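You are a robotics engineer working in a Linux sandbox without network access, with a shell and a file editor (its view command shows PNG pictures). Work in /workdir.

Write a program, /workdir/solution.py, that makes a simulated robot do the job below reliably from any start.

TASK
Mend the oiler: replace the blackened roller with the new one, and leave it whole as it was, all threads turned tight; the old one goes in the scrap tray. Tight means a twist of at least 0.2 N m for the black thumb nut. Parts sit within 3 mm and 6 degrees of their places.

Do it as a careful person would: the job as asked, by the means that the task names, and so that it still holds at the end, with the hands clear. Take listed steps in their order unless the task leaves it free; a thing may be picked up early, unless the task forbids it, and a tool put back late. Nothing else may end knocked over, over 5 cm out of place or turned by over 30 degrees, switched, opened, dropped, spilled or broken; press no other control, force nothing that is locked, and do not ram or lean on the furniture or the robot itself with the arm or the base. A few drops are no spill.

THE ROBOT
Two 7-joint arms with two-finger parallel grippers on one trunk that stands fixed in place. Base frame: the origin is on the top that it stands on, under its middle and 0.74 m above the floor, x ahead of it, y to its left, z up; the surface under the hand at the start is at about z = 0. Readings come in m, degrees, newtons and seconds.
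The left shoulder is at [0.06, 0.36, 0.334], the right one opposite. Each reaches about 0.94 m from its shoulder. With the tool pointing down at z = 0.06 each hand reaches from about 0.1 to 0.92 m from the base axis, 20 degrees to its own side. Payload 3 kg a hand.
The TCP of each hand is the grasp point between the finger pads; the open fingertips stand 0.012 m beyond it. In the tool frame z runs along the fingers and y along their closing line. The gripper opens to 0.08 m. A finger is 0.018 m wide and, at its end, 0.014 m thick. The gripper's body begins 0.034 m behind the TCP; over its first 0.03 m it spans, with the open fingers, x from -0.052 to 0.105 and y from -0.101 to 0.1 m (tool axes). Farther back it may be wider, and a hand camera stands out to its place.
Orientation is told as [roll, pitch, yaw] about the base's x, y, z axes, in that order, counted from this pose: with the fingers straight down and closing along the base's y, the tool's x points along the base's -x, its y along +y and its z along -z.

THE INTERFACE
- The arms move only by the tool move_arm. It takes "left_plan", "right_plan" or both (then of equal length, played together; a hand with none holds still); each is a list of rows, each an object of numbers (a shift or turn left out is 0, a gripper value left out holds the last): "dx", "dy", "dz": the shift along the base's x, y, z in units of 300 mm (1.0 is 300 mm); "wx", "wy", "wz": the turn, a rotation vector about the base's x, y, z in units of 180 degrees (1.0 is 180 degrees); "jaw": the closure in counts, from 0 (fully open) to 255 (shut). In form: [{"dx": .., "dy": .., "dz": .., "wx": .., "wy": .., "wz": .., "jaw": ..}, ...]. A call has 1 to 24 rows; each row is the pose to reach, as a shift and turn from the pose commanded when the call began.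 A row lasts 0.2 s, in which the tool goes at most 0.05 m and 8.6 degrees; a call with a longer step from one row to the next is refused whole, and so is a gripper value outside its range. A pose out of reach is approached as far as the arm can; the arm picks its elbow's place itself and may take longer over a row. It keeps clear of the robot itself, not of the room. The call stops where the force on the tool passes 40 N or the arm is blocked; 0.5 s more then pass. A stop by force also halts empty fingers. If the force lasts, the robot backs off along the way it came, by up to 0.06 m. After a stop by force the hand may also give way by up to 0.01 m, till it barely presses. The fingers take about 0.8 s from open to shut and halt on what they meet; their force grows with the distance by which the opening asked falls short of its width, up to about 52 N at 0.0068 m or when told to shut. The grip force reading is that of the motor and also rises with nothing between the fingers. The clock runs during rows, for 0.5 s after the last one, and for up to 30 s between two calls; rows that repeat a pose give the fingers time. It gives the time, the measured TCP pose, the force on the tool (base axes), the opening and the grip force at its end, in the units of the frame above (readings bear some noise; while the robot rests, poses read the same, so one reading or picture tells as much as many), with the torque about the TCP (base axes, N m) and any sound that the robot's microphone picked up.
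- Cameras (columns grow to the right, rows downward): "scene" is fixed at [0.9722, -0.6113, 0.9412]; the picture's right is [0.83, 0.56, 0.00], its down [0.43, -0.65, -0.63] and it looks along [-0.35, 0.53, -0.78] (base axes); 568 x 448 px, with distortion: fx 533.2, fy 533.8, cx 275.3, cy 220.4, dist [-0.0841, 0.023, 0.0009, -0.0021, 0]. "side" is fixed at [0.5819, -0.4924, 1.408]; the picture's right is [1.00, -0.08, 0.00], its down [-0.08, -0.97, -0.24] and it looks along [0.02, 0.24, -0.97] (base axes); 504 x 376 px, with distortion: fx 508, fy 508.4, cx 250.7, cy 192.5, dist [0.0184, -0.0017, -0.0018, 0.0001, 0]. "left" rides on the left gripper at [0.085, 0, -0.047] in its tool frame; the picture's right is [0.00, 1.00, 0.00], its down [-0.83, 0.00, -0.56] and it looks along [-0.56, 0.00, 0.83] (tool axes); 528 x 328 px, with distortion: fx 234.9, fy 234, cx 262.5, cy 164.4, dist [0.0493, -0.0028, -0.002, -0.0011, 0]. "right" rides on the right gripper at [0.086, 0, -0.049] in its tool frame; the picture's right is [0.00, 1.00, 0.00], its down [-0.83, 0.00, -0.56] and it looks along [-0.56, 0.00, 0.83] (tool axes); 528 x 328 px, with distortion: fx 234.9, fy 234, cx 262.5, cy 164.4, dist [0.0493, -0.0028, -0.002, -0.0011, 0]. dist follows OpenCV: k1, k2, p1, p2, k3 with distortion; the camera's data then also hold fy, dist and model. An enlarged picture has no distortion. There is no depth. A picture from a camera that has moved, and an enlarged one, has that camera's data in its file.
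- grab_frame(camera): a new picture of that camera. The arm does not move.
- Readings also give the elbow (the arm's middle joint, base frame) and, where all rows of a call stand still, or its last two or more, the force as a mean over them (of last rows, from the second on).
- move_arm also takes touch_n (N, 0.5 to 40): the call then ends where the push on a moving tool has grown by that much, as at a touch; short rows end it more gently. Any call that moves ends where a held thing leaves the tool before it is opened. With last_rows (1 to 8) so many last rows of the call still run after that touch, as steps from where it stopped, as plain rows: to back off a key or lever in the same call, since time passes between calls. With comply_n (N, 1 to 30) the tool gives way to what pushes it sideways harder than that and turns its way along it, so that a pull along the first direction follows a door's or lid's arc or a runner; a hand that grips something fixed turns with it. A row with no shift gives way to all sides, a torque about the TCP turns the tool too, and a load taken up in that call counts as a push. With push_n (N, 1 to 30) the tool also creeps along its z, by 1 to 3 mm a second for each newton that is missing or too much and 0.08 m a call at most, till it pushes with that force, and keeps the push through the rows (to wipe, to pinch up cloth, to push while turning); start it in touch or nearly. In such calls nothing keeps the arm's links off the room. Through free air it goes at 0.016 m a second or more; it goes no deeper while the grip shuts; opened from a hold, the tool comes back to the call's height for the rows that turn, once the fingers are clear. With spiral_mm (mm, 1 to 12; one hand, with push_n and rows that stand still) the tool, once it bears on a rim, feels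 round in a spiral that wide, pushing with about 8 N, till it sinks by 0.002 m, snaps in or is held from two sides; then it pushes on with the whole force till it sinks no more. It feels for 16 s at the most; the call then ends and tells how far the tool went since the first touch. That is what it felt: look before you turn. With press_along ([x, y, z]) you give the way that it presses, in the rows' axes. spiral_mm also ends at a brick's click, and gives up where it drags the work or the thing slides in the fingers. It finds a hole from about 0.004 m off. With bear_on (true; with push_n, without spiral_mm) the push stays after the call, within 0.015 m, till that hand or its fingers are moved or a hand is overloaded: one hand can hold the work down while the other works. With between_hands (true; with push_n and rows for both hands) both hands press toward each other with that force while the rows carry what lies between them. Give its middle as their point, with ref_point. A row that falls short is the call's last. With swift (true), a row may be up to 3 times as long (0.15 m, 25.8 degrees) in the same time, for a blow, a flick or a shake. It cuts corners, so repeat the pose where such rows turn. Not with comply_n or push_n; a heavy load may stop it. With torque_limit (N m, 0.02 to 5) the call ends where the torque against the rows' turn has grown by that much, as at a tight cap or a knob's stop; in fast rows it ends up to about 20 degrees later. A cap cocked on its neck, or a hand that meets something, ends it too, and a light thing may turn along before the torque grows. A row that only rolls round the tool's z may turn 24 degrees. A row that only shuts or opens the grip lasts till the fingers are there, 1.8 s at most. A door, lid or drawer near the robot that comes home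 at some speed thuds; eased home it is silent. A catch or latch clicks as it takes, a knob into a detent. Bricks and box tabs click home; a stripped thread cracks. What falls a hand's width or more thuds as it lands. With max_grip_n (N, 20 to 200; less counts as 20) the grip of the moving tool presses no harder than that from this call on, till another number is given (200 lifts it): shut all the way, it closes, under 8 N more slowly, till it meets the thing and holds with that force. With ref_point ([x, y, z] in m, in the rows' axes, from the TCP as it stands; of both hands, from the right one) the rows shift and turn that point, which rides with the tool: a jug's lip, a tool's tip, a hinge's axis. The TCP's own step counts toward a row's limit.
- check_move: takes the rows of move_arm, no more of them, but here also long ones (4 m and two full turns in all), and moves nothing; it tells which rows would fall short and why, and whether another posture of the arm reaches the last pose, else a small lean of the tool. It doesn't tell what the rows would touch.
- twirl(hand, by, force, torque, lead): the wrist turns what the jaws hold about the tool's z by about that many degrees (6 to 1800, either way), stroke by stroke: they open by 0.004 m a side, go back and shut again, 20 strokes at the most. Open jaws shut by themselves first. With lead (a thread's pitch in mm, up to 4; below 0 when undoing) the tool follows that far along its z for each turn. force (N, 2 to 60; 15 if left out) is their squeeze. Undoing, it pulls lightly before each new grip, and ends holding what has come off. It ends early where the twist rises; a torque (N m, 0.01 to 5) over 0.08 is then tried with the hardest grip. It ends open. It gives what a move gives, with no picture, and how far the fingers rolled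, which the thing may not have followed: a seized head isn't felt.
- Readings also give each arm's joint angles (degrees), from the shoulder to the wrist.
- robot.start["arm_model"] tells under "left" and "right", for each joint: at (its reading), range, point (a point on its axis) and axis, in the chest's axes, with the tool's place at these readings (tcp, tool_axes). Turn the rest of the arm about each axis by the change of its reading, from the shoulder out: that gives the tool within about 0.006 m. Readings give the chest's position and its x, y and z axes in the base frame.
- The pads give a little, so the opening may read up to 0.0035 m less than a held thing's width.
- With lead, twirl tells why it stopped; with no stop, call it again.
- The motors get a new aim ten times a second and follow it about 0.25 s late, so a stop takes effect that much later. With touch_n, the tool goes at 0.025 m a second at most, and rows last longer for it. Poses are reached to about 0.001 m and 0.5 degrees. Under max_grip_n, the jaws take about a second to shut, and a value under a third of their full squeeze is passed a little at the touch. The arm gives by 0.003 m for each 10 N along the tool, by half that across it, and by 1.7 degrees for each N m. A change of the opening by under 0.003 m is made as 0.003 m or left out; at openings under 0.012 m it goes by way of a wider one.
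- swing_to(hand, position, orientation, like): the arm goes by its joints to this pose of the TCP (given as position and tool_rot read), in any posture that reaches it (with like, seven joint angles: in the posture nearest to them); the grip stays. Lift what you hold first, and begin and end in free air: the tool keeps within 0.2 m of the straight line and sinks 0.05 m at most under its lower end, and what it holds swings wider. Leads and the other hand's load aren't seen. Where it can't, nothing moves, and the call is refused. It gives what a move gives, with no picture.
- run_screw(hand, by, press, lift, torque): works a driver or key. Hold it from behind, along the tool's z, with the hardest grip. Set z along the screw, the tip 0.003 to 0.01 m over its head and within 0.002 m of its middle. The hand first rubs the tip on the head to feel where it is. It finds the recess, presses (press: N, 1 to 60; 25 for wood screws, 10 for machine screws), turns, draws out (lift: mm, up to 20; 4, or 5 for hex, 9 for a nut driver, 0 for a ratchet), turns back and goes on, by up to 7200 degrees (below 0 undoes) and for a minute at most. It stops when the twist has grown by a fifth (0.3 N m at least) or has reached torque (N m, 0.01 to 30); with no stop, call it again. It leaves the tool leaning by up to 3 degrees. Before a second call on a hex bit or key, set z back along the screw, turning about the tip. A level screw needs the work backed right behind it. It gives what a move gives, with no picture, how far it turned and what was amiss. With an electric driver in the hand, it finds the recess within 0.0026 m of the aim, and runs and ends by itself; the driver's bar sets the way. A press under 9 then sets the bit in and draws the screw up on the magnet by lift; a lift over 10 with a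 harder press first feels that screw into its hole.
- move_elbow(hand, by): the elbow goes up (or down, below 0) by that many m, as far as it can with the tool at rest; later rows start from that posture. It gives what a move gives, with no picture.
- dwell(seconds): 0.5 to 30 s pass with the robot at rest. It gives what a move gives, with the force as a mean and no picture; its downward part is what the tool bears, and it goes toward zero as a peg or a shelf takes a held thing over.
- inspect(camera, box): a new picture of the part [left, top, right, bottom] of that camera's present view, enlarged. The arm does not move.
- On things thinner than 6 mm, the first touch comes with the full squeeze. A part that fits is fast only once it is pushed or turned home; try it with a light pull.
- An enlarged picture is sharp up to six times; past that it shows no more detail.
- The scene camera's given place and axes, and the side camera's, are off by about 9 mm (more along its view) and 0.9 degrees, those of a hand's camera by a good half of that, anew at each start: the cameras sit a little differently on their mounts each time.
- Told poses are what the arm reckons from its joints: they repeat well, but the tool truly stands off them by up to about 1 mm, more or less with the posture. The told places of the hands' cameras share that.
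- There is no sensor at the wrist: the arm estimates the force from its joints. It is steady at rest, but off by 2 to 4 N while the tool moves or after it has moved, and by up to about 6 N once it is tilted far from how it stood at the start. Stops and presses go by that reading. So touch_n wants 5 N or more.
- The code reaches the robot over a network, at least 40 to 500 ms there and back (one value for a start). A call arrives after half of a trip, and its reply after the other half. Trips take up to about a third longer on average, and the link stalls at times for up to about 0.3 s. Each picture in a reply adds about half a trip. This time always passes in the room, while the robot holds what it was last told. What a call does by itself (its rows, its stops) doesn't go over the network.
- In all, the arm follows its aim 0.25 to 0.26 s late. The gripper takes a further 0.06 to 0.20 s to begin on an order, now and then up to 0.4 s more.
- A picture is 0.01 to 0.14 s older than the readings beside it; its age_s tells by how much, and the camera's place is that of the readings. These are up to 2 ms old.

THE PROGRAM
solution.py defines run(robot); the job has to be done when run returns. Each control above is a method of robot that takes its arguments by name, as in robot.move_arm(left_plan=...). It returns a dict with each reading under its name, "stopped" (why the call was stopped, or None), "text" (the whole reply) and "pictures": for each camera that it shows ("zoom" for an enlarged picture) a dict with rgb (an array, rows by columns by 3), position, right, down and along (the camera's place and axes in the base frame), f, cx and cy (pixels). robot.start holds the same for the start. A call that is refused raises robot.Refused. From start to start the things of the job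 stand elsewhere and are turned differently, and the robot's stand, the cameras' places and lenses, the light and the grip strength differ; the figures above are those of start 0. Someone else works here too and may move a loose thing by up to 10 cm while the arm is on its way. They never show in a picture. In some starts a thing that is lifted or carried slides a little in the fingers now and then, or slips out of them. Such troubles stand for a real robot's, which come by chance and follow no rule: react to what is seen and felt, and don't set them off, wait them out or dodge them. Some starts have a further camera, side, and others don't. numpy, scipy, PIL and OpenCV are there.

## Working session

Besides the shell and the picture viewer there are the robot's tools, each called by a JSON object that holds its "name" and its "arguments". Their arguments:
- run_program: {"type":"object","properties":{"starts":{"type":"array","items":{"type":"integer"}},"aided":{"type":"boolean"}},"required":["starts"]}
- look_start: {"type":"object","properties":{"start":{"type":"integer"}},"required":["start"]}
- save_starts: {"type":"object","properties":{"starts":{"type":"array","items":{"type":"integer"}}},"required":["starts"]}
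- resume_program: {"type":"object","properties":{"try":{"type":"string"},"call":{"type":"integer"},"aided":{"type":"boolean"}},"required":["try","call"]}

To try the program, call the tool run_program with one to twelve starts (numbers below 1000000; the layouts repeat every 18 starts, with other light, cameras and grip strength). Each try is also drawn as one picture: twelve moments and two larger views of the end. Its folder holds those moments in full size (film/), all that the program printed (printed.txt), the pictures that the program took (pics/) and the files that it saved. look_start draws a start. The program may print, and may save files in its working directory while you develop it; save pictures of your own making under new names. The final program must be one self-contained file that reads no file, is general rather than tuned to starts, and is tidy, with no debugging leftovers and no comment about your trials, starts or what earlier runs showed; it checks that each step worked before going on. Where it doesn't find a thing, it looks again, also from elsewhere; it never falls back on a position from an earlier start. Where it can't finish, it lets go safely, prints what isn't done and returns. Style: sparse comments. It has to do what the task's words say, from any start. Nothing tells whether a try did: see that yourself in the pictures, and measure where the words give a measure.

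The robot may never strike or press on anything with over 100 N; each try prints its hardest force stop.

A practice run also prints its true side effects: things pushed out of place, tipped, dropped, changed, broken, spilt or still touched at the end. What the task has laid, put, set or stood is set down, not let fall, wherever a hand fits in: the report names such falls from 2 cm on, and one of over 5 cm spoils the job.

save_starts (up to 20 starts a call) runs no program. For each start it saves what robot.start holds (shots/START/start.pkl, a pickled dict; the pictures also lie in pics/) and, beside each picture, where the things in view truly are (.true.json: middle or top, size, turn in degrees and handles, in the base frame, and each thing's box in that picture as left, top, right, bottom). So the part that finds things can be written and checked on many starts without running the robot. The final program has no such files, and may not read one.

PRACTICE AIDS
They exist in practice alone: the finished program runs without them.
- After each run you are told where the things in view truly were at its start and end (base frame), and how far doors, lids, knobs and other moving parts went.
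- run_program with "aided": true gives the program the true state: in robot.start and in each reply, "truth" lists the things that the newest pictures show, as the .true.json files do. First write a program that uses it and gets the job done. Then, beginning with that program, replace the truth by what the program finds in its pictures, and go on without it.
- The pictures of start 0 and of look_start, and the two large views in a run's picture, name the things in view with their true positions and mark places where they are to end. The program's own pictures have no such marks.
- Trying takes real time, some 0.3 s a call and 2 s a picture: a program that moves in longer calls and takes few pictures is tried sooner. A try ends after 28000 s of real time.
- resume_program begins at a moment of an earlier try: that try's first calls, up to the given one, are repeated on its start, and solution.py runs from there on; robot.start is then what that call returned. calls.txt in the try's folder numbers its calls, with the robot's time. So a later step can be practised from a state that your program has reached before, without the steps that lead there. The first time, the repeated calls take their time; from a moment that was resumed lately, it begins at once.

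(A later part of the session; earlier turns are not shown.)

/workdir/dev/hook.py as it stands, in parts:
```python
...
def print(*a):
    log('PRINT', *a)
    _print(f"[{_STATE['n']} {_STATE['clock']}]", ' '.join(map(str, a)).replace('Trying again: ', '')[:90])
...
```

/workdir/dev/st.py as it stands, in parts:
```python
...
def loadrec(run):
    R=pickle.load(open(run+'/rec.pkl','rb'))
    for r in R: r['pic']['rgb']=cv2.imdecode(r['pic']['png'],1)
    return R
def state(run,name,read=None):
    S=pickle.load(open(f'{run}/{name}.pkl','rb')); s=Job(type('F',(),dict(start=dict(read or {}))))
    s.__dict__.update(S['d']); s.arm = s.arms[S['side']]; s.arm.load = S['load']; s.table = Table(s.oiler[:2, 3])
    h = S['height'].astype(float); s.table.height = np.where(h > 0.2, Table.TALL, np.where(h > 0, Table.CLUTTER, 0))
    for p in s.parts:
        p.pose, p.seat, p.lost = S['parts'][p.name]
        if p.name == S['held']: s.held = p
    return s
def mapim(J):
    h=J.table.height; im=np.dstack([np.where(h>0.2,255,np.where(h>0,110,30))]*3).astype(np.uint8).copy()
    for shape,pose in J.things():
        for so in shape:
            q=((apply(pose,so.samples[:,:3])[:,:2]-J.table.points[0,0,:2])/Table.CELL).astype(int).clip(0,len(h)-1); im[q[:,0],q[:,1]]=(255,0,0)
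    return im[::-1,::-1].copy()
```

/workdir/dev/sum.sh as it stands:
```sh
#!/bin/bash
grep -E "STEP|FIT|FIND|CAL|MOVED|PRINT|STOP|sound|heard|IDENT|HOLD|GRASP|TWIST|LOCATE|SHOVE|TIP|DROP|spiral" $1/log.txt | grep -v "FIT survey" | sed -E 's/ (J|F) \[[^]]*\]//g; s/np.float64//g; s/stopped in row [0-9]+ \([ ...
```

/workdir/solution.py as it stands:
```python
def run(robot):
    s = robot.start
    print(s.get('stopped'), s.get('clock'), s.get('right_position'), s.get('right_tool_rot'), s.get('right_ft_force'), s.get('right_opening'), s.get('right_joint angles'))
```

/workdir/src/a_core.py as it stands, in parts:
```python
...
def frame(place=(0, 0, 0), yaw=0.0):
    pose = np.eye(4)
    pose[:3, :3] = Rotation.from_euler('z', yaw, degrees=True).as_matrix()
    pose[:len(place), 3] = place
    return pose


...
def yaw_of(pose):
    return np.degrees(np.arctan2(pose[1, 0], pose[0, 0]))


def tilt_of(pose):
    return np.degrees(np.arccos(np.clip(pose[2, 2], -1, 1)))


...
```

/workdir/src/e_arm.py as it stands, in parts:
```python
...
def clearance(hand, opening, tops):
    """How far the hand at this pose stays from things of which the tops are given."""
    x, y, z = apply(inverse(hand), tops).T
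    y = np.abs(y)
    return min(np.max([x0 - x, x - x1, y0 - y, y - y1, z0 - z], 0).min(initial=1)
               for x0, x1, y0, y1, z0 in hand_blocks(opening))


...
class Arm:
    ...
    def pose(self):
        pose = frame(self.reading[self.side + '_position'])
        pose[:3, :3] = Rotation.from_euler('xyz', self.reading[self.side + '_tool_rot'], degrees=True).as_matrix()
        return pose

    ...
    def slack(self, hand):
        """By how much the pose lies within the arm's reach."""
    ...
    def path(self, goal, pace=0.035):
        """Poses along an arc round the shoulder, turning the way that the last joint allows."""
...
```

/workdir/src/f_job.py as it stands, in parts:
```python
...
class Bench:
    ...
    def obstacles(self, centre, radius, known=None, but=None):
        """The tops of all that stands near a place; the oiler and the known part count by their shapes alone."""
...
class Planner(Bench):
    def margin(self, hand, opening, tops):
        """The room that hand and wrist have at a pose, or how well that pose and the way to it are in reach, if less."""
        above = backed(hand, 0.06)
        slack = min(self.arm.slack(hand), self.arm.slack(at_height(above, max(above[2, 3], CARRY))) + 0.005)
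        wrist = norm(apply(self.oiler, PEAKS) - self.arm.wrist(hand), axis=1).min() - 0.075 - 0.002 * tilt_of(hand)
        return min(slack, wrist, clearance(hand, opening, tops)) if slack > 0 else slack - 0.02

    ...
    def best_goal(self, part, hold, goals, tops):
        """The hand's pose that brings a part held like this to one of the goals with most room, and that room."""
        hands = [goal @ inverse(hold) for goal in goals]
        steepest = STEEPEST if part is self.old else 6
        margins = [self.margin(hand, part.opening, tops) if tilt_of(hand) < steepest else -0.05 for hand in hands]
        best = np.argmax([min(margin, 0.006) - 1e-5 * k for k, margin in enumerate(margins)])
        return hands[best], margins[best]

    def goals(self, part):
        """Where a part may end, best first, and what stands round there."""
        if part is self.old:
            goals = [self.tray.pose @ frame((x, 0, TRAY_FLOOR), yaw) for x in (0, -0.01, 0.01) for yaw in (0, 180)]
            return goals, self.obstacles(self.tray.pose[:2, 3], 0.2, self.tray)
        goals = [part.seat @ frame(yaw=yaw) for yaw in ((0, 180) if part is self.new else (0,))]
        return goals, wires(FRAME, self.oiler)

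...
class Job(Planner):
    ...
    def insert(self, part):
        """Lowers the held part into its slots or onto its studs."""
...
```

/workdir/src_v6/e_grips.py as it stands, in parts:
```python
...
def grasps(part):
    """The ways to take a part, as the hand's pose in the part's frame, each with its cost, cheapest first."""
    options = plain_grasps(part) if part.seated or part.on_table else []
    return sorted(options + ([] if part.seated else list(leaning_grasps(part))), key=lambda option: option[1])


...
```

```bash
cd /workdir && cp final_v1.py solution.py && grep -H "passed its limit" runs/*/log.txt | sed -E 's/ J \[[^]]*\]//' | cut -c1-260; echo; grep -h "set_down>lower" runs/03[45]*/log.txt | sed -E 's/ J \[[^]]*\]//' | cut -c1-200 | head -50
```

```text
runs/012_start3/log.txt:192 386.1 move>insert>aim>park>set_down>lower [0.2777, -0.0915, 0.0186] [0.0, 21.7, -23.0] F [0.8, -0.4, 0.8] Tz -0.04 op 0.0292 45.1 STOP stopped in row 11 (left hand): the force on the tool passed its limit at 40 N (the readings are f
runs/016_start58/log.txt:150 391.9 take_off>pick>take>lower [0.5354, -0.2887, 0.0426] [-0.7, 46.8, -69.3] F [0.4, -0.7, -0.9] Tz 0.07 op 0.0399 0.0 STOP stopped in row 4 (right hand): the force on the tool passed its limit at 40 N (the readings are from after 
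runs/020_start69/log.txt:151 324.0 put_in>park>set_down>lower [0.4666, -0.3687, 0.0181] [0.3, -0.1, 7.6] F [2.2, 1.0, -1.8] Tz 0.03 op 0.0289 48.8 STOP stopped in row 14 (right hand): the force on the tool passed its limit at 40 N (the readings are from after 
runs/024_start78/log.txt:217 657.2 take_off>pick>take>descend>lower [0.5017, -0.0754, 0.1004] [0.0, -10.4, -17.1] F [0.5, -1.1, -0.4] Tz 0.09 op 0.0359 0.0 STOP stopped in row 12 (right hand): the force on the tool passed its limit at 40 N (the readings are fr
runs/024_start78/log.txt:255 777.5 take_off>pick>take>descend>lower [0.4659, -0.0638, 0.0698] [0.0, 45.6, 162.7] F [-0.5, -1.3, 0.0] Tz 0.02 op 0.0359 0.1 STOP stopped in row 6 (right hand): the force on the tool passed its limit at 40 N (the readings are from
runs/024_start78/log.txt:274 837.2 take_off>pick>take>descend>lower [0.4856, -0.0685, 0.0783] [-0.2, -31.5, -16.8] F [-0.2, -1.2, 1.1] Tz 0.12 op 0.0359 0.1 STOP stopped in row 10 (right hand): the force on the tool passed its limit at 40 N (the readings are f
runs/024_start83/log.txt:404 905.7 put_in>pick>take>go [0.4403, -0.2227, 0.0319] [0.2, 0.2, 96.6] F [0.1, 0.2, -1.8] Tz -0.16 op 0.0276 53.9 STOP stopped in row 6 (right hand): the force on the tool passed its limit at 54 N (the readings are from after the sto
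runs/024_start83/log.txt:PRINT Trying again: stopped in row 6 (right hand): the force on the tool passed its limit at 54 N (the readings are from after the stop); the commanded pose is now the measured one
runs/024_start83/log.txt:469 1000.5 fasten>put_in>insert>feel_in [0.3943, -0.1627, 0.12] [-0.2, 0.6, -149.5] F [0.3, -0.8, 0.4] Tz -0.09 op 0.0234 54.0 STOP stopped in row 3 (right hand): the force on the tool passed its limit at 48 N (the readings are from af
runs/024_start87/log.txt:358 936.5 put_in>pick>take>descend>lower [0.6256, -0.202, 0.0405] [0.3, 0.0, -1.6] F [1.4, -0.9, 2.6] Tz 0.11 op 0.0355 0.1 STOP stopped in row 19 (right hand): the force on the tool passed its limit at 40 N (the readings are from afte
runs/024_start87/log.txt:495 1415.6 put_in>pick>take>descend>lower [0.579, -0.2017, 0.0396] [1.1, 0.3, -1.3] F [1.5, -3.4, 1.9] Tz 0.08 op 0.0355 0.0 STOP stopped in row 3 (right hand): the force on the tool passed its limit at 40 N (the readings are from afte
runs/028_start109/log.txt:172 411.7 put_in>pick>take>grip [0.3866, 0.2313, 0.0189] [0.0, 0.3, -165.2] F [-0.2, 0.3, -1.3] Tz 0.14 op 0.0291 38.8 STOP stopped in row 1 (left hand): the force on the tool passed its limit at 40 N (the readings are from after the 
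runs/028_start109/log.txt:PRINT Trying again: stopped in row 1 (left hand): the force on the tool passed its limit at 40 N (the readings are from after the stop); the commanded pose is now the measured one

50 125.7 take_off>park>set_down>lower [0.6009, -0.309, 0.0147] [-0.1, -0.3, 157.1] F [-0.3, 0.1, 2.5] Tz 0.21 op 0.0234 50.7 STOP stopped in row 14 (right hand): the force on the tool changed by as mu
78 208.3 take_off>park>set_down>lower [0.5258, -0.3102, 0.0145] [-0.2, 0.0, 156.1] F [-1.2, -1.0, 4.1] Tz 0.1 op 0.0234 51.1 
91 232.7 take_off>park>set_down>lower [0.4513, -0.2802, 0.0315] [-0.4, -0.4, 134.7] F [-0.1, -0.3, -2.8] Tz 0.15 op 0.0277 51.1 STOP stopped in row 13 (right hand): the force on the tool changed by as
150 387.4 take_off>park>set_down>lower [0.5104, -0.3847, 0.0184] [0.0, 0.2, 0.2] F [0.2, 0.4, 0.6] Tz 0.26 op 0.0289 50.7 STOP stopped in row 14 (right hand): the force on the tool changed by as much 
165 416.9 throw_out>park>set_down>lower [0.6156, -0.0101, 0.0184] [-0.1, -0.3, 90.2] F [1.6, 1.4, 3.7] Tz 0.12 op 0.0289 50.8 
181 444.6 throw_out>park>set_down>lower [0.6161, -0.0098, 0.0181] [0.0, -0.5, 90.2] F [-0.8, -0.3, 3.9] Tz 0.21 op 0.0289 51.6 
197 471.7 throw_out>park>set_down>lower [0.6162, -0.0099, 0.019] [0.1, -0.3, 90.1] F [-0.1, 1.1, 1.7] Tz 0.09 op 0.0289 51.0 STOP stopped in row 14 (right hand): the force on the tool changed by as mu
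213 498.6 throw_out>park>set_down>lower [0.6154, -0.0089, 0.0185] [-0.1, 0.1, 89.8] F [0.2, 2.2, 1.9] Tz 0.22 op 0.0289 51.1 STOP stopped in row 14 (right hand): the force on the tool changed by as mu
229 525.4 throw_out>park>set_down>lower [0.6156, -0.0094, 0.0182] [-0.3, -0.5, 90.4] F [-0.7, -0.8, 4.4] Tz 0.21 op 0.0289 50.6 
245 552.7 throw_out>park>set_down>lower [0.6163, -0.0095, 0.0188] [0.0, 0.0, 90.2] F [-1.3, 0.3, 2.7] Tz 0.2 op 0.0289 50.7 STOP stopped in row 14 (right hand): the force on the tool changed by as muc
262 581.0 throw_out>park>set_down>lower [0.6156, -0.0098, 0.0187] [-0.4, -0.2, 90.2] F [-0.3, 0.3, 2.3] Tz 0.17 op 0.0289 50.9 
280 609.6 throw_out>park>set_down>lower [0.6156, -0.0097, 0.018] [-0.3, -0.2, 90.2] F [0.3, 1.3, 2.3] Tz 0.12 op 0.0289 50.7 
298 639.1 throw_out>park>set_down>lower [0.6158, -0.0098, 0.018] [0.3, 0.1, 90.5] F [-0.6, -1.1, 0.7] Tz 0.11 op 0.0289 51.3 STOP stopped in row 14 (right hand): the force on the tool changed by as mu
315 667.7 throw_out>park>set_down>lower [0.6159, -0.0108, 0.0174] [0.1, 0.3, 90.4] F [-1.5, 1.7, 2.9] Tz 0.02 op 0.0289 51.4 
332 696.3 throw_out>park>set_down>lower [0.6153, -0.0085, 0.018] [-0.1, 0.0, 90.4] F [-3.1, -1.9, 6.6] Tz 0.01 op 0.0289 50.8 
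368 768.4 throw_out>park>set_down>lower [0.6765, -0.3699, 0.0178] [-0.1, 0.3, 0.3] F [-2.3, 0.9, 1.2] Tz -0.01 op 0.0289 50.9 STOP stopped in row 14 (right hand): the force on the tool changed by as m
398 828.6 throw_out>scrap>set_down>lower [0.8244, -0.029, 0.0226] [-0.3, 15.3, -179.7] F [-0.5, -0.7, 2.8] Tz 0.13 op 0.0293 51.6 
52 131.3 take_off>park>set_down>lower [0.6, 0.3104, 0.0145] [-0.2, 0.2, 64.1] F [0.3, -0.5, -0.3] Tz 0.06 op 0.0239 51.7 STOP stopped in row 14 (left hand): the force on the tool changed by as much as
84 227.2 take_off>park>set_down>lower [0.6753, 0.2956, 0.0152] [-0.1, -0.2, 26.7] F [-0.7, -1.5, 4.2] Tz 0.22 op 0.0236 52.0 
99 256.3 take_off>park>set_down>lower [0.4955, 0.296, 0.032] [-0.2, 0.4, -135.2] F [-0.2, 0.0, -1.6] Tz 0.05 op 0.0277 52.2 STOP stopped in row 14 (left hand): the force on the tool changed by as much
147 377.7 take_off>park>set_down>lower [0.7655, 0.3858, 0.0196] [-0.2, 0.4, -136.7] F [-0.5, -1.3, 3.1] Tz 0.05 op 0.0228 52.2 
173 456.4 take_off>park>set_down>lower [0.5256, 0.0103, 0.0684] [1.3, -37.8, 169.9] F [-0.6, -1.8, 1.9] Tz -0.17 op 0.0228 52.6 STOP stopped in row 13 (left hand): the force on the tool changed by as 
196 512.4 take_off>park>set_down>lower [0.5396, -0.0048, 0.0125] [0.1, 0.9, -120.6] F [-1.0, 0.4, 4.8] Tz 0.04 op 0.0148 52.1 
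220 580.5 take_off>park>set_down>lower [0.6303, 0.3713, 0.0147] [0.0, -0.1, 14.6] F [0.0, -1.9, 3.0] Tz 0.12 op 0.0148 52.2 
260 696.3 take_off>park>set_down>lower [0.7502, 0.2806, 0.0187] [0.2, -0.3, 45.3] F [-0.8, 0.8, 3.1] Tz 0.04 op 0.0289 52.4 
277 728.2 throw_out>scrap>set_down>lower [0.3119, 0.0283, 0.0226] [-0.1, 0.0, -0.2] F [-0.9, -1.4, 1.3] Tz 0.08 op 0.0289 52.0 STOP stopped in row 13 (left hand): the force on the tool changed by as m
51 129.0 take_off>park>set_down>lower [0.5004, -0.2797, 0.0149] [0.1, -0.2, 117.4] F [-0.2, 1.9, 0.2] Tz 0.17 op 0.0237 51.2 STOP stopped in row 14 (right hand): the force on the tool changed by as mu
79 208.4 take_off>park>set_down>lower [0.665, -0.1598, 0.0146] [-0.2, -0.1, 160.2] F [-0.3, 1.7, 3.7] Tz 0.28 op 0.0235 51.3 
94 235.0 take_off>park>set_down>lower [0.4258, -0.3247, 0.0317] [-0.2, 0.6, 44.8] F [2.2, 2.2, -1.8] Tz 0.16 op 0.0276 51.2 STOP stopped in row 14 (right hand): the force on the tool changed by as muc
134 333.0 take_off>park>set_down>lower [0.5001, 0.0055, 0.0243] [1.7, 41.6, 162.5] F [2.1, 1.0, 2.2] Tz 0.07 op 0.0228 50.5 
147 360.7 take_off>park>set_down>lower [0.7856, -0.1745, 0.0185] [0.1, -0.2, -0.2] F [2.3, 3.6, 1.2] Tz 0.25 op 0.029 51.2 
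163 393.1 throw_out>scrap>set_down>lower [0.7527, -0.0285, 0.0218] [-0.1, -0.1, 0.2] F [0.6, 1.7, 1.8] Tz 0.25 op 0.029 50.9 
51 140.3 take_off>park>set_down>lower [0.6878, 0.3101, 0.0146] [0.0, -0.1, 64.1] F [-0.5, 0.9, 0.4] Tz 0.09 op 0.0241 44.3 STOP stopped in row 14 (left hand): the force on the tool changed by as much 
83 242.5 take_off>park>set_down>lower [0.5835, 0.2649, 0.0147] [0.0, 0.1, -64.0] F [0.0, 1.2, 0.4] Tz 0.06 op 0.0235 44.2 STOP stopped in row 14 (left hand): the force on the tool changed by as much a
96 269.7 take_off>park>set_down>lower [0.7632, 0.3089, 0.032] [-0.1, -0.4, 0.1] F [0.0, 0.6, -2.6] Tz 0.01 op 0.0277 44.3 STOP stopped in row 14 (left hand): the force on the tool changed by as much a
173 492.8 take_off>park>set_down>lower [0.6285, 0.3546, 0.0224] [0.0, 14.5, -142.9] F [-0.7, -0.6, 0.4] Tz -0.12 op 0.0143 44.1 
213 623.2 take_off>park>set_down>lower [0.4024, 0.1745, 0.0181] [0.0, -0.2, -179.9] F [2.0, 1.0, 1.0] Tz 0.09 op 0.0288 44.1 STOP stopped in row 14 (left hand): the force on the tool changed by as muc
229 661.9 throw_out>scrap>set_down>lower [0.3967, 0.048, 0.0221] [-0.2, -0.3, 1.2] F [0.3, 0.5, 0.0] Tz 0.11 op 0.0288 44.4 STOP stopped in row 13 (left hand): the force on the tool changed by as much
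246 698.8 put_in>park>set_down>lower [0.6889, 0.0394, 0.0176] [-0.1, -0.2, -103.3] F [-2.4, 1.1, 4.3] Tz -0.03 op 0.0291 43.6 
290 796.9 put_in>park>set_down>lower [0.6731, 0.01, 0.0188] [-0.5, 20.0, 4.5] F [0.4, 1.3, 0.6] Tz 0.09 op 0.0291 43.5 STOP stopped in row 14 (left hand): the force on the tool changed by as much as w
378 991.3 put_in>park>set_down>lower [0.5834, 0.3242, 0.0151] [-0.2, -0.3, -162.6] F [1.7, 0.5, 1.1] Tz -0.15 op 0.0232 44.4 STOP stopped in row 12 (left hand): the force on the tool changed by as muc
401 1061.5 put_in>park>set_down>lower [0.4184, 0.2346, 0.0647] [-0.1, -42.5, 63.9] F [0.9, -0.7, -0.1] Tz -0.04 op 0.023 44.1 STOP stopped in row 13 (left hand): the force on the tool changed by as mu
427 1133.1 put_in>park>set_down>lower [0.5687, 0.3243, 0.0963] [0.0, 45.2, -102.4] F [0.4, 1.2, 5.1] Tz -0.09 op 0.0151 44.1 
451 1203.8 put_in>park>set_down>lower [0.3584, 0.1898, 0.0151] [-0.5, 46.3, 40.4] F [2.1, 2.0, 2.3] Tz 0.14 op 0.0249 44.0 STOP stopped in row 14 (left hand): the force on the tool changed by as much 
48 118.0 take_off>park>set_down>lower [0.6141, -0.2641, 0.0145] [0.0, 0.0, 111.8] F [-1.0, 1.2, -0.3] Tz 0.15 op 0.0235 50.1 STOP stopped in row 14 (right hand): the force on the tool changed by as mu
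78 198.1 take_off>park>set_down>lower [0.6901, -0.2647, 0.0155] [-0.1, -0.1, 156.1] F [0.0, 0.8, 1.9] Tz 0.03 op 0.0235 49.6 
93 223.5 take_off>park>set_down>lower [0.4792, -0.2791, 0.0328] [-0.5, -1.6, 90.1] F [-0.5, 0.7, -2.5] Tz -0.1 op 0.0277 50.0 STOP stopped in row 12 (right hand): the force on the tool changed by as m
146 346.9 take_off>park>set_down>lower [0.5696, -0.339, 0.0159] [-0.2, -0.2, -1.1] F [0.5, 1.2, 1.5] Tz -0.03 op 0.023 49.9 STOP stopped in row 14 (right hand): the force on the tool changed by as muc
171 425.2 take_off>park>set_down>lower [0.5103, 0.0205, 0.0761] [0.1, -44.2, 178.1] F [-1.7, 2.0, 0.6] Tz 0.16 op 0.023 50.2 STOP stopped in row 13 (right hand): the force on the tool changed by as mu
172 426.6 take_off>park>set_down>lower [0.5105, 0.0205, 0.0761] [0.1, -44.2, 178.1] F [-1.5, 1.5, 0.6] Tz 0.14 op 0.023 50.2 STOP stopped in row 4 (right hand): the force on the tool changed by as muc
```

```bash
cd /workdir && for d in runs/03[45]*; do echo $d $(grep -c "throw_out>park>set_down>lower" $d/log.txt) $(grep -c "put_in>park>set_down>lower" $d/log.txt); done; dev/sum.sh runs/034_start126 200 | sed -n '/STEP 5/,/STEP 6/p' | head -90
```

```text
runs/034_start126 12 0
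runs/034_start127 0 0
runs/034_start128 0 0
runs/034_start129 0 6
runs/034_start130 1 1
runs/034_start131 0 0
runs/034_start137 0 0
runs/034_start138 1 1
runs/035_start132 0 1
runs/035_start133 2 2
runs/035_start134 1 1
runs/035_start135 0 1
runs/035_start136 0 0
runs/035_start139 1 1
runs/035_start140 0 0
runs/035_start141 0 1
runs/035_start142 0 0
runs/035_start143 0 1
STEP 5 blackened roller throw_out call 152
   GRASP blackened roller [-12.0, 0.0, 18.0, 0.0, 0.0, 0.0] hand [588.5, -144.9, 33.0, 0.0, 0.0, -0.2]
   HOLD blackened roller [0.2, -0.5, 0.4, -0.0, 0.0, 0.0] err [0.5, -0.3, 0.4] -0.4 true [0.616, 0.002, 0.162] 0
   GRASP blackened roller [-8.0, 0.0, 18.0, 0.0, 0.0, 0.0] hand [616.1, -5.8, 18.0, 0.0, 0.0, 90.0]
   FIT confirm blackened roller 0.77 delta [-0.5, 0.3, 0.0, 0.0, 0.0, -0.1] err [0.8, -0.8, -0.0] -0.1 true [0.615, 0.001, 0.015] 0
   GRASP blackened roller [-8.0, 0.0, 18.0, 0.0, 0.0, 0.0] hand [615.8, -6.2, 18.0, 0.0, 0.0, 89.9]
   FIT confirm blackened roller 0.82 delta [0.4, 0.2, 0.0, 0.0, 0.0, 0.2] err [1.2, -0.6, -0.0] 0.1 true [0.615, 0.001, 0.015] 0
   HOLD blackened roller [0.3, -0.2, 0.5, 0.0, 0.4, 0.0] err [0.3, -0.6, -0.1] 0.1 true [0.615, -0.002, 0.162] 1
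   GRASP blackened roller [-8.0, 0.0, 18.0, 0.0, 0.0, 0.0] hand [616.3, -9.4, 18.0, 0.0, 0.0, 90.1]
   FIT confirm blackened roller 0.78 delta [-0.9, 0.0, 0.0, 0.0, 0.0, -0.2] err [0.7, -0.3, 0.0] -0.1 true [0.616, -0.003, 0.015] 0
   GRASP blackened roller [-8.0, 0.0, 18.0, 0.0, 0.0, 0.0] hand [616.3, -10.3, 18.0, 0.0, 0.0, 89.9]
   FIT confirm blackened roller 0.77 delta [0.5, -0.0, 0.0, 0.0, 0.0, 0.3] err [1.2, -0.3, -0.0] 0.2 true [0.616, -0.003, 0.015] 0
   HOLD blackened roller [-0.4, -0.4, -0.4, 0.0, 0.7, -0.2] err [1.1, -0.6, -0.2] -0.0 true [0.615, -0.003, 0.161] 0
197 471.7 throw_out>park>set_down>lower [0.6162, -0.0099, 0.019] [0.1, -0.3, 90.1] Tz 0.09 op 0.0289 51.0 STOP  touch
   GRASP blackened roller [-8.0, 0.0, 18.0, 0.0, 0.0, 0.0] hand [616.5, -10.5, 18.0, 0.0, 0.0, 89.9]
   FIT confirm blackened roller 0.78 delta [-0.0, 0.2, 0.0, 0.0, 0.0, -0.1] err [0.5, -0.3, -0.0] -0.2 true [0.616, -0.003, 0.015] 0
   GRASP blackened roller [-8.0, 0.0, 18.0, 0.0, 0.0, 0.0] hand [616.3, -10.5, 18.0, 0.0, 0.0, 89.8]
   FIT confirm blackened roller 0.82 delta [0.3, -0.2, 0.0, 0.0, 0.0, 0.2] err [0.8, -0.5, -0.0] -0.0 true [0.616, -0.003, 0.015] 0
   HOLD blackened roller [0.4, -0.4, -0.4, 0.0, 0.2, 0.3] err [1.2, -0.1, 0.3] 0.2 true [0.616, -0.003, 0.161] 0
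213 498.6 throw_out>park>set_down>lower [0.6154, -0.0089, 0.0185] [-0.1, 0.1, 89.8] Tz 0.22 op 0.0289 51.1 STOP  touch
   GRASP blackened roller [-8.0, 0.0, 18.0, 0.0, 0.0, 0.0] hand [615.8, -8.6, 18.0, 0.0, 0.0, 90.0]
   FIT confirm blackened roller 0.8 delta [-0.5, 0.4, 0.0, 0.0, 0.0, -0.2] err [0.9, -0.5, -0.0] -0.1 true [0.615, -0.002, 0.015] 0
   GRASP blackened roller [-8.0, 0.0, 18.0, 0.0, 0.0, 0.0] hand [615.4, -9.1, 18.0, 0.0, 0.0, 89.9]
   FIT confirm blackened roller 0.78 delta [0.2, 0.1, 0.0, 0.0, 0.0, 0.2] err [1.0, -0.4, -0.0] 0.1 true [0.615, -0.002, 0.015] 0
   HOLD blackened roller [0.3, -0.2, -0.4, -0.0, -0.0, -0.1] err [1.0, 0.4, -0.0] -0.0 true [0.616, -0.002, 0.161] 0
   GRASP blackened roller [-8.0, 0.0, 18.0, 0.0, 0.0, 0.0] hand [615.8, -8.5, 18.0, 0.0, 0.0, 90.0]
   FIT confirm blackened roller 0.79 delta [-0.9, -0.1, 0.0, 0.0, 0.0, 0.2] err [0.6, 0.2, -0.0] 0.2 true [0.616, -0.002, 0.015] 0
   GRASP blackened roller [-8.0, 0.0, 18.0, 0.0, 0.0, 0.0] hand [615.9, -9.4, 18.0, 0.0, 0.0, 90.2]
   FIT confirm blackened roller 0.81 delta [0.4, -0.1, 0.0, 0.0, 0.0, 0.2] err [1.0, 0.1, -0.0] 0.4 true [0.616, -0.002, 0.015] 0
   HOLD blackened roller [-0.1, -0.5, -0.1, -0.0, 0.2, -0.1] err [1.0, 0.0, -0.0] 0.3 true [0.615, -0.003, 0.161] 0
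245 552.7 throw_out>park>set_down>lower [0.6163, -0.0095, 0.0188] [0.0, 0.0, 90.2] Tz 0.2 op 0.0289 50.7 STOP  touch
   GRASP blackened roller [-8.0, 0.0, 18.0, 0.0, 0.0, 0.0] hand [616.8, -9.3, 18.0, 0.0, 0.0, 90.3]
   FIT confirm blackened roller 0.78 delta [-0.5, -0.1, 0.0, 0.0, 0.0, -0.2] err [0.2, -0.9, -0.0] 0.1 true [0.616, -0.002, 0.015] 0
   GRASP blackened roller [-8.0, 0.0, 18.0, 0.0, 0.0, 0.0] hand [616.9, -9.8, 18.0, 0.0, 0.0, 90.1]
   FIT confirm blackened roller 0.75 delta [0.2, 0.1, 0.0, 0.0, 0.0, 0.2] err [0.4, -0.8, 0.0] 0.3 true [0.616, -0.002, 0.015] 0
   HOLD blackened roller [0.3, -0.2, 0.1, -0.0, 0.5, -0.0] err [1.4, 0.2, 0.1] 0.3 true [0.616, -0.003, 0.161] 2
   GRASP blackened roller [-8.0, 0.0, 18.0, 0.0, 0.0, 0.0] hand [615.9, -9.8, 18.0, 0.0, 0.0, 90.2]
   FIT confirm blackened roller 0.79 delta [-0.3, 0.3, 0.0, 0.0, 0.0, -0.2] err [-0.1, -0.6, -0.0] -0.1 true [0.615, -0.002, 0.015] 0
   GRASP blackened roller [-8.0, 0.0, 18.0, 0.0, 0.0, 0.0] hand [615.6, -10.1, 18.0, 0.0, 0.0, 89.9]
   FIT confirm blackened roller 0.83 delta [0.6, 0.2, 0.0, 0.0, 0.0, 0.2] err [0.5, -0.4, -0.0] 0.1 true [0.615, -0.002, 0.015] 0
   HOLD blackened roller [-0.1, -0.2, -0.0, -0.0, -0.1, -0.0] err [0.6, 0.2, 0.5] 0.1 true [0.616, -0.002, 0.161] 0
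   GRASP blackened roller [-8.0, 0.0, 18.0, 0.0, 0.0, 0.0] hand [615.8, -9.7, 18.0, 0.0, 0.0, 90.1]
   FIT confirm blackened roller 0.79 delta [-0.5, -0.3, 0.0, 0.0, 0.0, -0.1] err [0.7, -0.1, -0.0] 0.0 true [0.616, -0.003, 0.015] 0
   GRASP blackened roller [-8.0, 0.0, 18.0, 0.0, 0.0, 0.0] hand [616.1, -10.3, 18.0, 0.0, 0.0, 90.0]
   FIT confirm blackened roller 0.79 delta [0.2, 0.4, 0.0, 0.0, 0.0, 0.2] err [1.0, 0.3, -0.0] 0.2 true [0.616, -0.003, 0.015] 0
   HOLD blackened roller [0.1, -0.6, -0.0, -0.0, 0.2, 0.2] err [0.5, -0.3, -0.4] 0.3 true [0.616, -0.003, 0.162] 0
298 639.1 throw_out>park>set_down>lower [0.6158, -0.0098, 0.018] [0.3, 0.1, 90.5] Tz 0.11 op 0.0289 51.3 STOP  touch
   GRASP blackened roller [-8.0, 0.0, 18.0, 0.0, 0.0, 0.0] hand [616.3, -9.9, 18.0, 0.0, 0.0, 90.2]
   FIT confirm blackened roller 0.8 delta [0.0, 0.2, 0.0, 0.0, 0.0, -0.1] err [0.1, -0.1, 0.0] 0.2 true [0.616, -0.002, 0.015] 0
   GRASP blackened roller [-8.0, 0.0, 18.0, 0.0, 0.0, 0.0] hand [616.1, -9.9, 18.0, 0.0, 0.0, 90.2]
   FIT confirm blackened roller 0.8 delta [0.3, 0.1, 0.0, 0.0, 0.0, 0.1] err [0.5, -0.0, -0.0] 0.3 true [0.616, -0.002, 0.015] 0
   HOLD blackened roller [0.2, -0.3, 0.1, -0.0, -0.3, -0.2] err [0.8, -0.1, 0.4] 0.1 true [0.616, -0.002, 0.162] 0
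   GRASP blackened roller [-8.0, 0.0, 18.0, 0.0, 0.0, 0.0] hand [616.2, -10.4, 18.0, 0.0, 0.0, 90.2]
   FIT confirm blackened roller 0.81 delta [-0.4, 0.2, 0.0, 0.0, 0.0, -0.1] err [0.2, 0.0, 0.0] 0.1 true [0.616, -0.003, 0.015] 0
   GRASP blackened roller [-8.0, 0.0, 18.0, 0.0, 0.0, 0.0] hand [616.0, -10.8, 18.0, 0.0, 0.0, 90.1]
   FIT confirm blackened roller 0.79 delta [0.1, 0.3, 0.0, 0.0, 0.0, 0.2] err [0.3, 0.4, 0.0] 0.3 true [0.616, -0.003, 0.015] 0
   HOLD blackened roller [0.0, -0.2, -0.2, -0.0, 0.3, -0.1] err [0.4, 0.1, -0.2] 0.2 true [0.616, -0.003, 0.162] 0
   GRASP blackened roller [-8.0, 0.0, 18.0, 0.0, 0.0, 0.0] hand [615.5, -8.3, 18.0, 0.0, 0.0, 90.2]
   FIT confirm blackened roller 0.78 delta [-0.5, 0.1, 0.0, 0.0, 0.0, 0.0] err [0.1, -0.4, -0.0] 0.2 true [0.615, -0.001, 0.015] 0
   GRASP blackened roller [-8.0, 0.0, 18.0, 0.0, 0.0, 0.0] hand [615.4, -8.9, 18.0, 0.0, 0.0, 90.2]
   FIT confirm blackened roller 0.79 delta [0.4, 0.1, 0.0, 0.0, 0.0, 0.1] err [0.6, -0.3, -0.0] 0.3 true [0.615, -0.001, 0.015] 0
344 715.0 throw_out>pick>take>lift>rise>go [0.6153, -0.0082, 0.1305] [-0.1, 0.2, 90.2] Tz -0.11 op 0.0 34.4 STOP  the held thing left the tool
PRINT Trying again: the part slipped out of the fingers
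LOCATE blackened roller call 346
   IDENT blackened roller 0.78 [617.2, -5.5, -1.9, -4.4, -0.0, 90.4] tilt 4 err [0.4, 0.1, -2.0] 0.4 true [0.616, -0.006, 0.015] 1
   GRASP blackened roller [-8.0, 0.0, 18.0, 0.0, 0.0, 0.0] hand [616.1, -13.6, 18.0, 0.0, 0.0, 90.4]
   FIT confirm blackened roller 0.8 delta [0.4, 0.2, 0.0, 0.0, 0.0, -0.2] err [0.8, 0.1, -0.0] 0.2 true [0.616, -0.006, 0.015] 1
   GRASP blackened roller [-8.0, 0.0, 18.0, 0.0, 0.0, 0.0] hand [615.9, -13.2, 18.0, 0.0, 0.0, 90.2]
   FIT confirm blackened roller 0.81 delta [-0.2, -0.0, 0.0, 0.0, 0.0, 0.1] err [0.6, 0.1, -0.0] 0.3 true [0.616, -0.006, 0.015] 1
   HOLD blackened roller [0.2, 0.3, 1.7, -0.0, -1.2, -0.0] err [0.7, 0.4, 1.2] 0.3 true [0.683, -0.37, 0.163] 1
368 768.4 throw_out>park>set_down>lower [0.6765, -0.3699, 0.0178] [-0.1, 0.3, 0.3] Tz -0.01 op 0.0289 50.9 STOP  touch
   GRASP blackened roller [-40.0, 0.0, 18.0, 0.0, 15.0, 180.0] hand [644.9, -369.9, 18.0, 0.0, 15.0, -179.5]
   FIT confirm blackened roller 0.75 delta [-0.7, 0.5, 0.0, 0.0, 0.0, -0.1] err [0.1, 0.9, -0.0] -0.7 true [0.684, -0.37, 0.015] 0
   GRASP blackened roller [-40.0, -0.0, 18.0, 0.0, 15.0, 180.0] hand [644.1, -369.3, 18.0, 0.0, 15.0, -179.7]
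   FIT confirm blackened roller 0.79 delta [-0.2, -0.2, 0.0, 0.0, 0.0, -0.0] err [-0.1, 0.7, -0.0] -0.7 true [0.684, -0.37, 0.015] 0
   FIND scrap tray [([865.0, -28.7, 0.0], 0.54)] err [0.0, 1.3, 0.0] 0.2 true [0.865, -0.03, 0.015] 0
LOCATE scrap tray call 384
   FIND scrap tray []
   FIND scrap tray [([865.4, -28.4, -1.1], 0.56)] err [0.4, 1.6, -1.1] 0.1 true [0.865, -0.03, 0.015] 0
   FIND scrap tray []
   FIND scrap tray [([864.6, -28.6, 0.5], 0.64)] err [-0.4, 1.4, 0.5] 0.0 true [0.865, -0.03, 0.015] 0
   HOLD blackened roller [0.1, -0.3, -0.5, -0.0, 0.1, -0.4] err [0.2, -0.2, -0.8] -0.5 true [0.828, -0.071, 0.199] 7
   FIT scrap blackened roller 0.74 delta [-0.1, 0.1, -2.2, 0.0, 0.0, -0.1] err [-0.1, 0.4, -2.7] -0.2 true [0.865, -0.029, 0.019] 0
STEP 6 new roller put_in call 401
```

```bash
cd /workdir && diff <(sed '/======== development hook/,$d' runs/034_start126/solution.py) final_v1.py; cat dev/st.py
```

```text
14a15
> TIGHT = 0.2         # the twist, in N m, that a thumb nut has to take
192,196c193,197
<         if tilt_of(pose) < (12 if self.shape is NUT else 4):
<             error = inverse(self.seat) @ pose
<             if abs(pose[2, 3]) < 0.003:
<                 pose = flattened(pose)
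<             elif norm(error[:3, 3]) < 0.004 and (self.shape is NUT or abs(error[1, 0]) < 0.07):
---
>         middle, error = apply(pose, (0, 0, self.middle)), inverse(self.seat) @ pose
>         if tilt_of(pose) < 12 and abs(pose[2, 3]) < 0.003:
>             pose = frame(middle[:2], yaw_of(pose))
>         elif tilt_of(pose) < (12 if self.shape is NUT else 4):
>             if norm(error[:3, 3]) < 0.004 and (self.shape is NUT or abs(error[1, 0]) < 0.07):
199c200
<                 pose = frame(apply(pose, (0, 0, self.middle)) - (0, 0, self.middle))
---
>                 pose = frame(middle - (0, 0, self.middle))
742c743
<         """The mean torque that the hand meets in short clockwise turns."""
---
>         """The torques that the hand meets in short clockwise turns, lowest first."""
748c749
<         return np.mean(torques)
---
>         return np.sort(torques)
1000c1001,1002
<                 spots = patches(self.apart(part, views), part.colour, part.patch, np.arange(0.01, 0.135, 0.01), centre, 0.35, 3)
---
>                 heights = np.arange(0.01, 0.135, 0.01)
>                 spots = patches(self.apart(part, views), part.colour, part.patch, heights, centre, 0.35, 3)
1370,1371c1372,1373
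<         idle = arm.resistance(LOOSE)
<         twist = arm.resistance(0) - idle
---
>         idle = arm.resistance(LOOSE).mean()
>         twist = arm.resistance(0)[-3:].mean() - idle        # the fingers stick and slip; the nut takes the peaks
1375c1377
<         return twist > 0.12 and (offset is None or offset < 0.0025)
---
>         return twist > TIGHT and (offset is None or offset < 0.0025)
1465,1466d1466
< 
< 
import sys,time; sys.path.insert(0,'/workdir/dev')
from vis import *
def loadrec(run):
    R=pickle.load(open(run+'/rec.pkl','rb'))
    for r in R: r['pic']['rgb']=cv2.imdecode(r['pic']['png'],1)
    return R
def state(run,name,read=None):
    S=pickle.load(open(f'{run}/{name}.pkl','rb')); s=Job(type('F',(),dict(start=dict(read or {}))))
    s.__dict__.update(S['d']); s.arm = s.arms[S['side']]; s.arm.load = S['load']; s.table = Table(s.oiler[:2, 3])
    h = S['height'].astype(float); s.table.height = np.where(h > 0.2, Table.TALL, np.where(h > 0, Table.CLUTTER, 0))
    for p in s.parts:
        p.pose, p.seat, p.lost = S['parts'][p.name]
        if p.name == S['held']: s.held = p
    return s
def mapim(J):
    h=J.table.height; im=np.dstack([np.where(h>0.2,255,np.where(h>0,110,30))]*3).astype(np.uint8).copy()
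    for shape,pose in J.things():
        for so in shape:
            q=((apply(pose,so.samples[:,:3])[:,:2]-J.table.points[0,0,:2])/Table.CELL).astype(int).clip(0,len(h)-1); im[q[:,0],q[:,1]]=(255,0,0)
    return im[::-1,::-1].copy()
```

```bash
cd /workdir && sed -n 243,304p src/f_job.py; cat dev/vis.py | head -30; cat dev/t_park.py
```

```text
            return lifted(hand, THREAD) if tilt_of(self.hold) < 3 else None
        hand, margin = self.best_goal(part, self.hold, *self.goals(part))
        return hand if margin > 0.001 else None

    def plan_grasp(self, part, for_good):
        tops = self.obstacles(part.pose[:2, 3], 0.17, part)
        goals = self.goals(part) if for_good and part not in self.nuts else None
        best, best_merit = None, -np.inf
        for grasp, cost in grasps(part):
            if best_merit > 0.06 - cost:
                break
            hand = part.pose @ grasp
            here = self.margin(hand, part.opening, tops)
            there = self.best_goal(part, inverse(grasp), *goals)[1] if goals and here > -0.01 else 0.006 * (not goals)
            merit = 10 * min(here, 0.003) + np.clip(here, 0, 0.006) + 0.018 * (there > 0.002) + np.clip(there, -0.02, 0.006)
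            merit -= cost + self.snag_cost(hand) + abs(self.arm.twist(hand) - self.arm.twist(self.arm.pose)) / 2e5
            if merit > best_merit:
                best, best_merit = grasp, merit
        if best is None:
            raise Mishap(f'the {part.name} cannot be gripped as it lies')
        return best

    def free_spot(self, part):
        """The hand's pose for laying the held part on bare table, with room for it and for taking it again."""
        arm, laid = self.arm, replace(part)
        down = laying(part, self.hold)[0]
        laid.place(down @ self.hold)
        again = tipping(laid) or [laid.pose @ grasp for grasp, _ in grasps(laid)[:2]] or [down]
        tops = self.obstacles(self.oiler[:2, 3], 0.8)
        anything = KDTree(tops[:, :2])
        low, high = corners(part.shape).min(0), corners(part.shape).max(0)
        feet = np.vstack([apply(self.hold, lattice(*map(np.linspace, low, high, (9, 4, 2)))),
                          [(0, side * (part.opening / 2 + 0.014), 0) for side in (-1, 1)]])
        places = self.oiler[:3, 3] + lattice(*[np.arange(-0.42, 0.43, 0.015)] * 2, [0])
        places = places[(places[:, 0] > 0.28) & (norm(places[:, :2] - arm.neighbour, axis=1) > 0.31)]
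        upright = laid.on_table and tilt_of(down) < 15
        awkward = np.maximum(np.abs(norm(places[:, :2] - arm.shoulder[:2], axis=1) - 0.54) - (0.13 if upright else 0.04), 0)
        cost = (0.06 * norm(places - self.oiler[:3, 3], axis=1) + 0.5 * awkward
                + 0.4 * np.maximum(0.2 - self.table.distance_to_tall(places), 0))
        options = []
        for turn in range(-135, 181, 45):
            hand = frame(yaw=yaw_of(arm.pose) + turn) @ down
            room = anything.query((places[:, None] + apply(hand, feet))[..., :2])[0].min(1)
            merit = np.minimum(room, 0.045 if laid.on_table else 0.09) + 2 * np.minimum(room, 0.03) - cost
            for k in np.flatnonzero(room > 0.008):
                pose = frame(places[k]) @ hand
                strain = abs(turn) / 30000 + max(abs(arm.twist(pose)) - 115, 0) / 500 + self.snag_cost(pose)
                options.append((strain - merit[k], pose))
        options.sort(key=lambda option: option[0])

        def roomy(pose, enough, spare):
            if self.margin(pose, 0, tops[:0]) < enough:
                return False
            near = tops[anything.query_ball_point(pose[:2, 3], 0.2)]
            high = near[:, 2] > 0.05
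            return clearance(pose, part.opening, near[high]) > enough and clearance(pose, part.opening, near[~high]) > spare

        for demands, regrips in (((0.02, 0.004), again), ((0.005, 0.001), again), ((0.005, 0.001), [down])):
            for _, hand in options:
                if roomy(hand, *demands) and any(roomy(hand @ inverse(down) @ pose, *demands) for pose in regrips):
                    return hand
        raise Failure(f'there is no room for the {part.name}')
import sys; sys.path.insert(0,'/workdir/dev')
from data import *
import glob as _g
for _f in sorted(_g.glob('/workdir/src/[a-z]_*.py')): exec(compile(open(_f).read(),_f,'exec'))
def hand_of(read,h):
    P=frame(read[h+'_position']); P[:3,:3]=Rotation.from_euler('xyz',read[h+'_tool_rot'],degrees=True).as_matrix(); return P
def mkview(r,mount=np.eye(4),wood=None):
    v=View(r['pic'],mount,wood); h=r['hand']; v.hand=hand_of(r['read'],h); return v.without(fingers(r['read'][h+'_opening']),v.hand)
def draw(v,items,S=2,crop=None):
    im=cv2.resize(v.rgb*(0.6+0.4*v.usable[...,None]),None,fx=S,fy=S,interpolation=cv2.INTER_CUBIC).clip(0,255).astype(np.uint8); allp=[]
    for shape,pose in items:
        p,_=contour(shape,apply(inverse(pose),v.pose[:3,3]),1); q=((v.project(apply(pose,p))+0.5)*S-0.5).round().astype(int); allp.append(q)
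        for u,w in q:
            if 0<=u<im.shape[1] and 0<=w<im.shape[0]: im[w,u]=(0,255,0); im[w,max(u-1,0)]=(0,255,0)
    if crop:
        c=np.vstack(allp); c=(c.min(0).clip(0)+np.minimum(c.max(0),im.shape[1::-1]))//2; x=int(np.clip(c[0]-crop[0]//2,0,max(0,im.shape[1]-crop[0]))); y=int(np.clip(c[1]-crop[1]//2,0,max(0,im.shape[0]-crop[1])))
        im=im[y:y+crop[1],x:x+crop[0]]
    return im
def true_of(R,name):
    return next(t for r in R for t in r['truth'] if t['name']==name and 'centre' in t)
def fmt(P): return np.r_[P[:3,3]*1000,Rotation.from_matrix(P[:3,:3]).as_euler('xyz',degrees=True)].round(2).tolist()
import sys, time; sys.path.insert(0,'/workdir/dev')
from vis import *
from t_map import mapim
import t_map
CAL=pickle.load(open('/workdir/dev/cal.pkl','rb'))
class Fake:
    def __init__(s,start): s.start=start
def job_for(s):
    R=rec(s); h=R[-1]['hand']; J=Job(Fake(dict(R[0]['read']))); J.arm=J.arms[h]
    J.oiler,J.mount=CAL[s][:2]
    V=[mkview(r,J.mount) for r in R if r['tag'] in('high0','high1','high2','high3')]
    places = [(0, 0, z) for z in (0.015, 0.015, 0.045, 0.075, POST_TOP)] + [(*stud, 0.1) for stud in STUDS]
    for part, place in zip(J.parts, places):
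        part.seat = J.oiler @ frame(place); part.pose = part.seat
    J.new.pose=None
    J.table=Table(J.oiler[:2,3])
    for p,n in((J.new,'new roller'),(J.tray,'scrap tray')):
        t=true_of(R,n); p.pose=frame(t['centre'][:2],t['yaw'])
    for v in V: J.table.update(J.unknown(v))
    return J,R
def sethand(J,P):
    h=J.arm.side; J.arm.reading[h+'_position']=P[:3,3]; J.arm.reading[h+'_tool_rot']=Rotation.from_matrix(P[:3,:3]).as_euler('xyz',degrees=True)
def outline(part,pose):
    l,w=np.abs(np.vstack([s.corners for s in part.shape])[:,:2]).max(0)
    return apply(pose,[(l,w,0),(l,-w,0),(-l,-w,0),(-l,w,0)])
def gs(g): return f"{yaw_of(g):.0f}/{norm(g[:2,3])*1000:.0f}/{tilt_of(g):.0f}"
if __name__=='__main__':
  ims=[]
  for s in map(int,sys.argv[1:]):
    t0=time.time(); J,R=job_for(s); marks=[]; out=f'{s:2d} '
    def take(part,good):
        global out
        g=J.plan_grasp(part,good) if not(part in J.nuts and J.in_oiler(part)) else inverse(part.pose)@lifted(J.arm.twisted(part.seat[:3,3],135),part.grasp)
        m=J.margin(part.pose@g,part,J.obstacles(part.pose[:2,3],0.17,part))
        out+=f'{part.name[:3]}:{gs(g)},{m*1000:.0f} '
        sethand(J,at_height(part.pose@g,CARRY)); J.held,J.hold=part,inverse(g)
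    def park(part):
        H=J.free_spot(part); part.pose=H@J.hold; J.held=None; sethand(J,at_height(H,CARRY)); marks.append(outline(part,part.pose))
    def put(part):
        global out
        for _ in range(3):
            take(part,True); H,m=J.best_goal(part,J.hold,*J.goals(part)) if part not in J.nuts else (part.seat,1)
            if m>=0.001: out+=f'>{m*1000:.0f} '; part.pose=H@J.hold; J.held=None; return
            out+='RE '; park(part)
        out+='FAIL '
    for p in (*J.nuts,J.bridge,J.wick,J.upper): take(p,False); park(p)
    out=f'{s:2d} '
    for p in (J.old,J.new,J.upper,J.wick,J.bridge,*J.nuts): put(p)
    print(out,round(time.time()-t0)); ims.append(mapim(J.table,marks)[40:-40,60:-60])
  mont(ims,6,0.8)
```

```bash
cd /workdir && cat > /tmp/t1.py <<'EOF'
import sys; sys.path.insert(0,'/workdir/dev')
from st import *
run='runs/034_start126'
R=loadrec(run); r=next(r for r in R if r['n']>=176)
J=state(run,'stateL346',r['read'])
print(J.arm.side,J.oiler[:2,3],J.tray.pose[:2,3],[(p.name,None if p.pose is None else p.pose[:3,3].round(3).tolist()) for p in J.parts])
part=J.old; part.pose=frame((0.616,-0.002),90); part.lost=False
tops=J.obstacles(part.pose[:2,3],0.17,part); goals=J.goals(part)
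for g,c in grasps(part):
    h=part.pose@g; there=J.best_goal(part,inverse(g),*goals)[1]
    if there>0.001: print(g[:3,3].round(3),round(tilt_of(g)),round(yaw_of(g)),'cost',round(c,4),'here',round(J.margin(h,part.opening,tops),4),'slack',round(J.arm.slack(h),3),'clear',round(clearance(h,part.opening,tops),4),'there',round(there,4))
im=mapim(J); cv2.imwrite('/tmp/a.png',cv2.resize(im,None,fx=2,fy=2,interpolation=0)[...,::-1])
EOF
python /tmp/t1.py
```

```text
right [ 0.60047225 -0.14490273] [ 0.86504551 -0.02866021] [('blackened roller', [0.615, -0.001, 0.113]), ('new roller', [0.684, -0.265, 0.0]), ('yellow roller', [0.519, -0.384, 0.0]), ('wick bar', [0.538, -0.05, 0.0]), ('bridge', [0.451, -0.28, 0.0]), ('first thumb nut', [0.6, -0.308, 0.0]), ('second thumb nut', [0.525, -0.309, 0.0]), ('scrap tray', [0.865, -0.029, 0.0])]
[-0.03   0.     0.018] 15 0 cost 0.0074 here -0.0115 slack 0.052 clear -0.0115 there 0.0014
[-0.03   0.     0.018] 15 180 cost 0.0074 here -0.0355 slack -0.016 clear -0.0115 there 0.0014
[0.03  0.    0.018] 15 0 cost 0.0074 here -0.0605 slack 0.081 clear -0.0605 there 0.0014
[0.03  0.    0.018] 15 180 cost 0.0074 here -0.0399 slack -0.02 clear -0.0605 there 0.0014
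[-0.04   0.     0.018] 15 0 cost 0.0077 here -0.0094 slack 0.052 clear -0.0094 there 0.003
[-0.04   0.     0.018] 15 180 cost 0.0077 here -0.0348 slack -0.015 clear -0.0094 there 0.003
[0.04  0.    0.018] 15 0 cost 0.0077 here -0.0689 slack 0.074 clear -0.0689 there 0.003
[0.04  0.    0.018] 15 180 cost 0.0077 here -0.0406 slack -0.021 clear -0.0689 there 0.003
```

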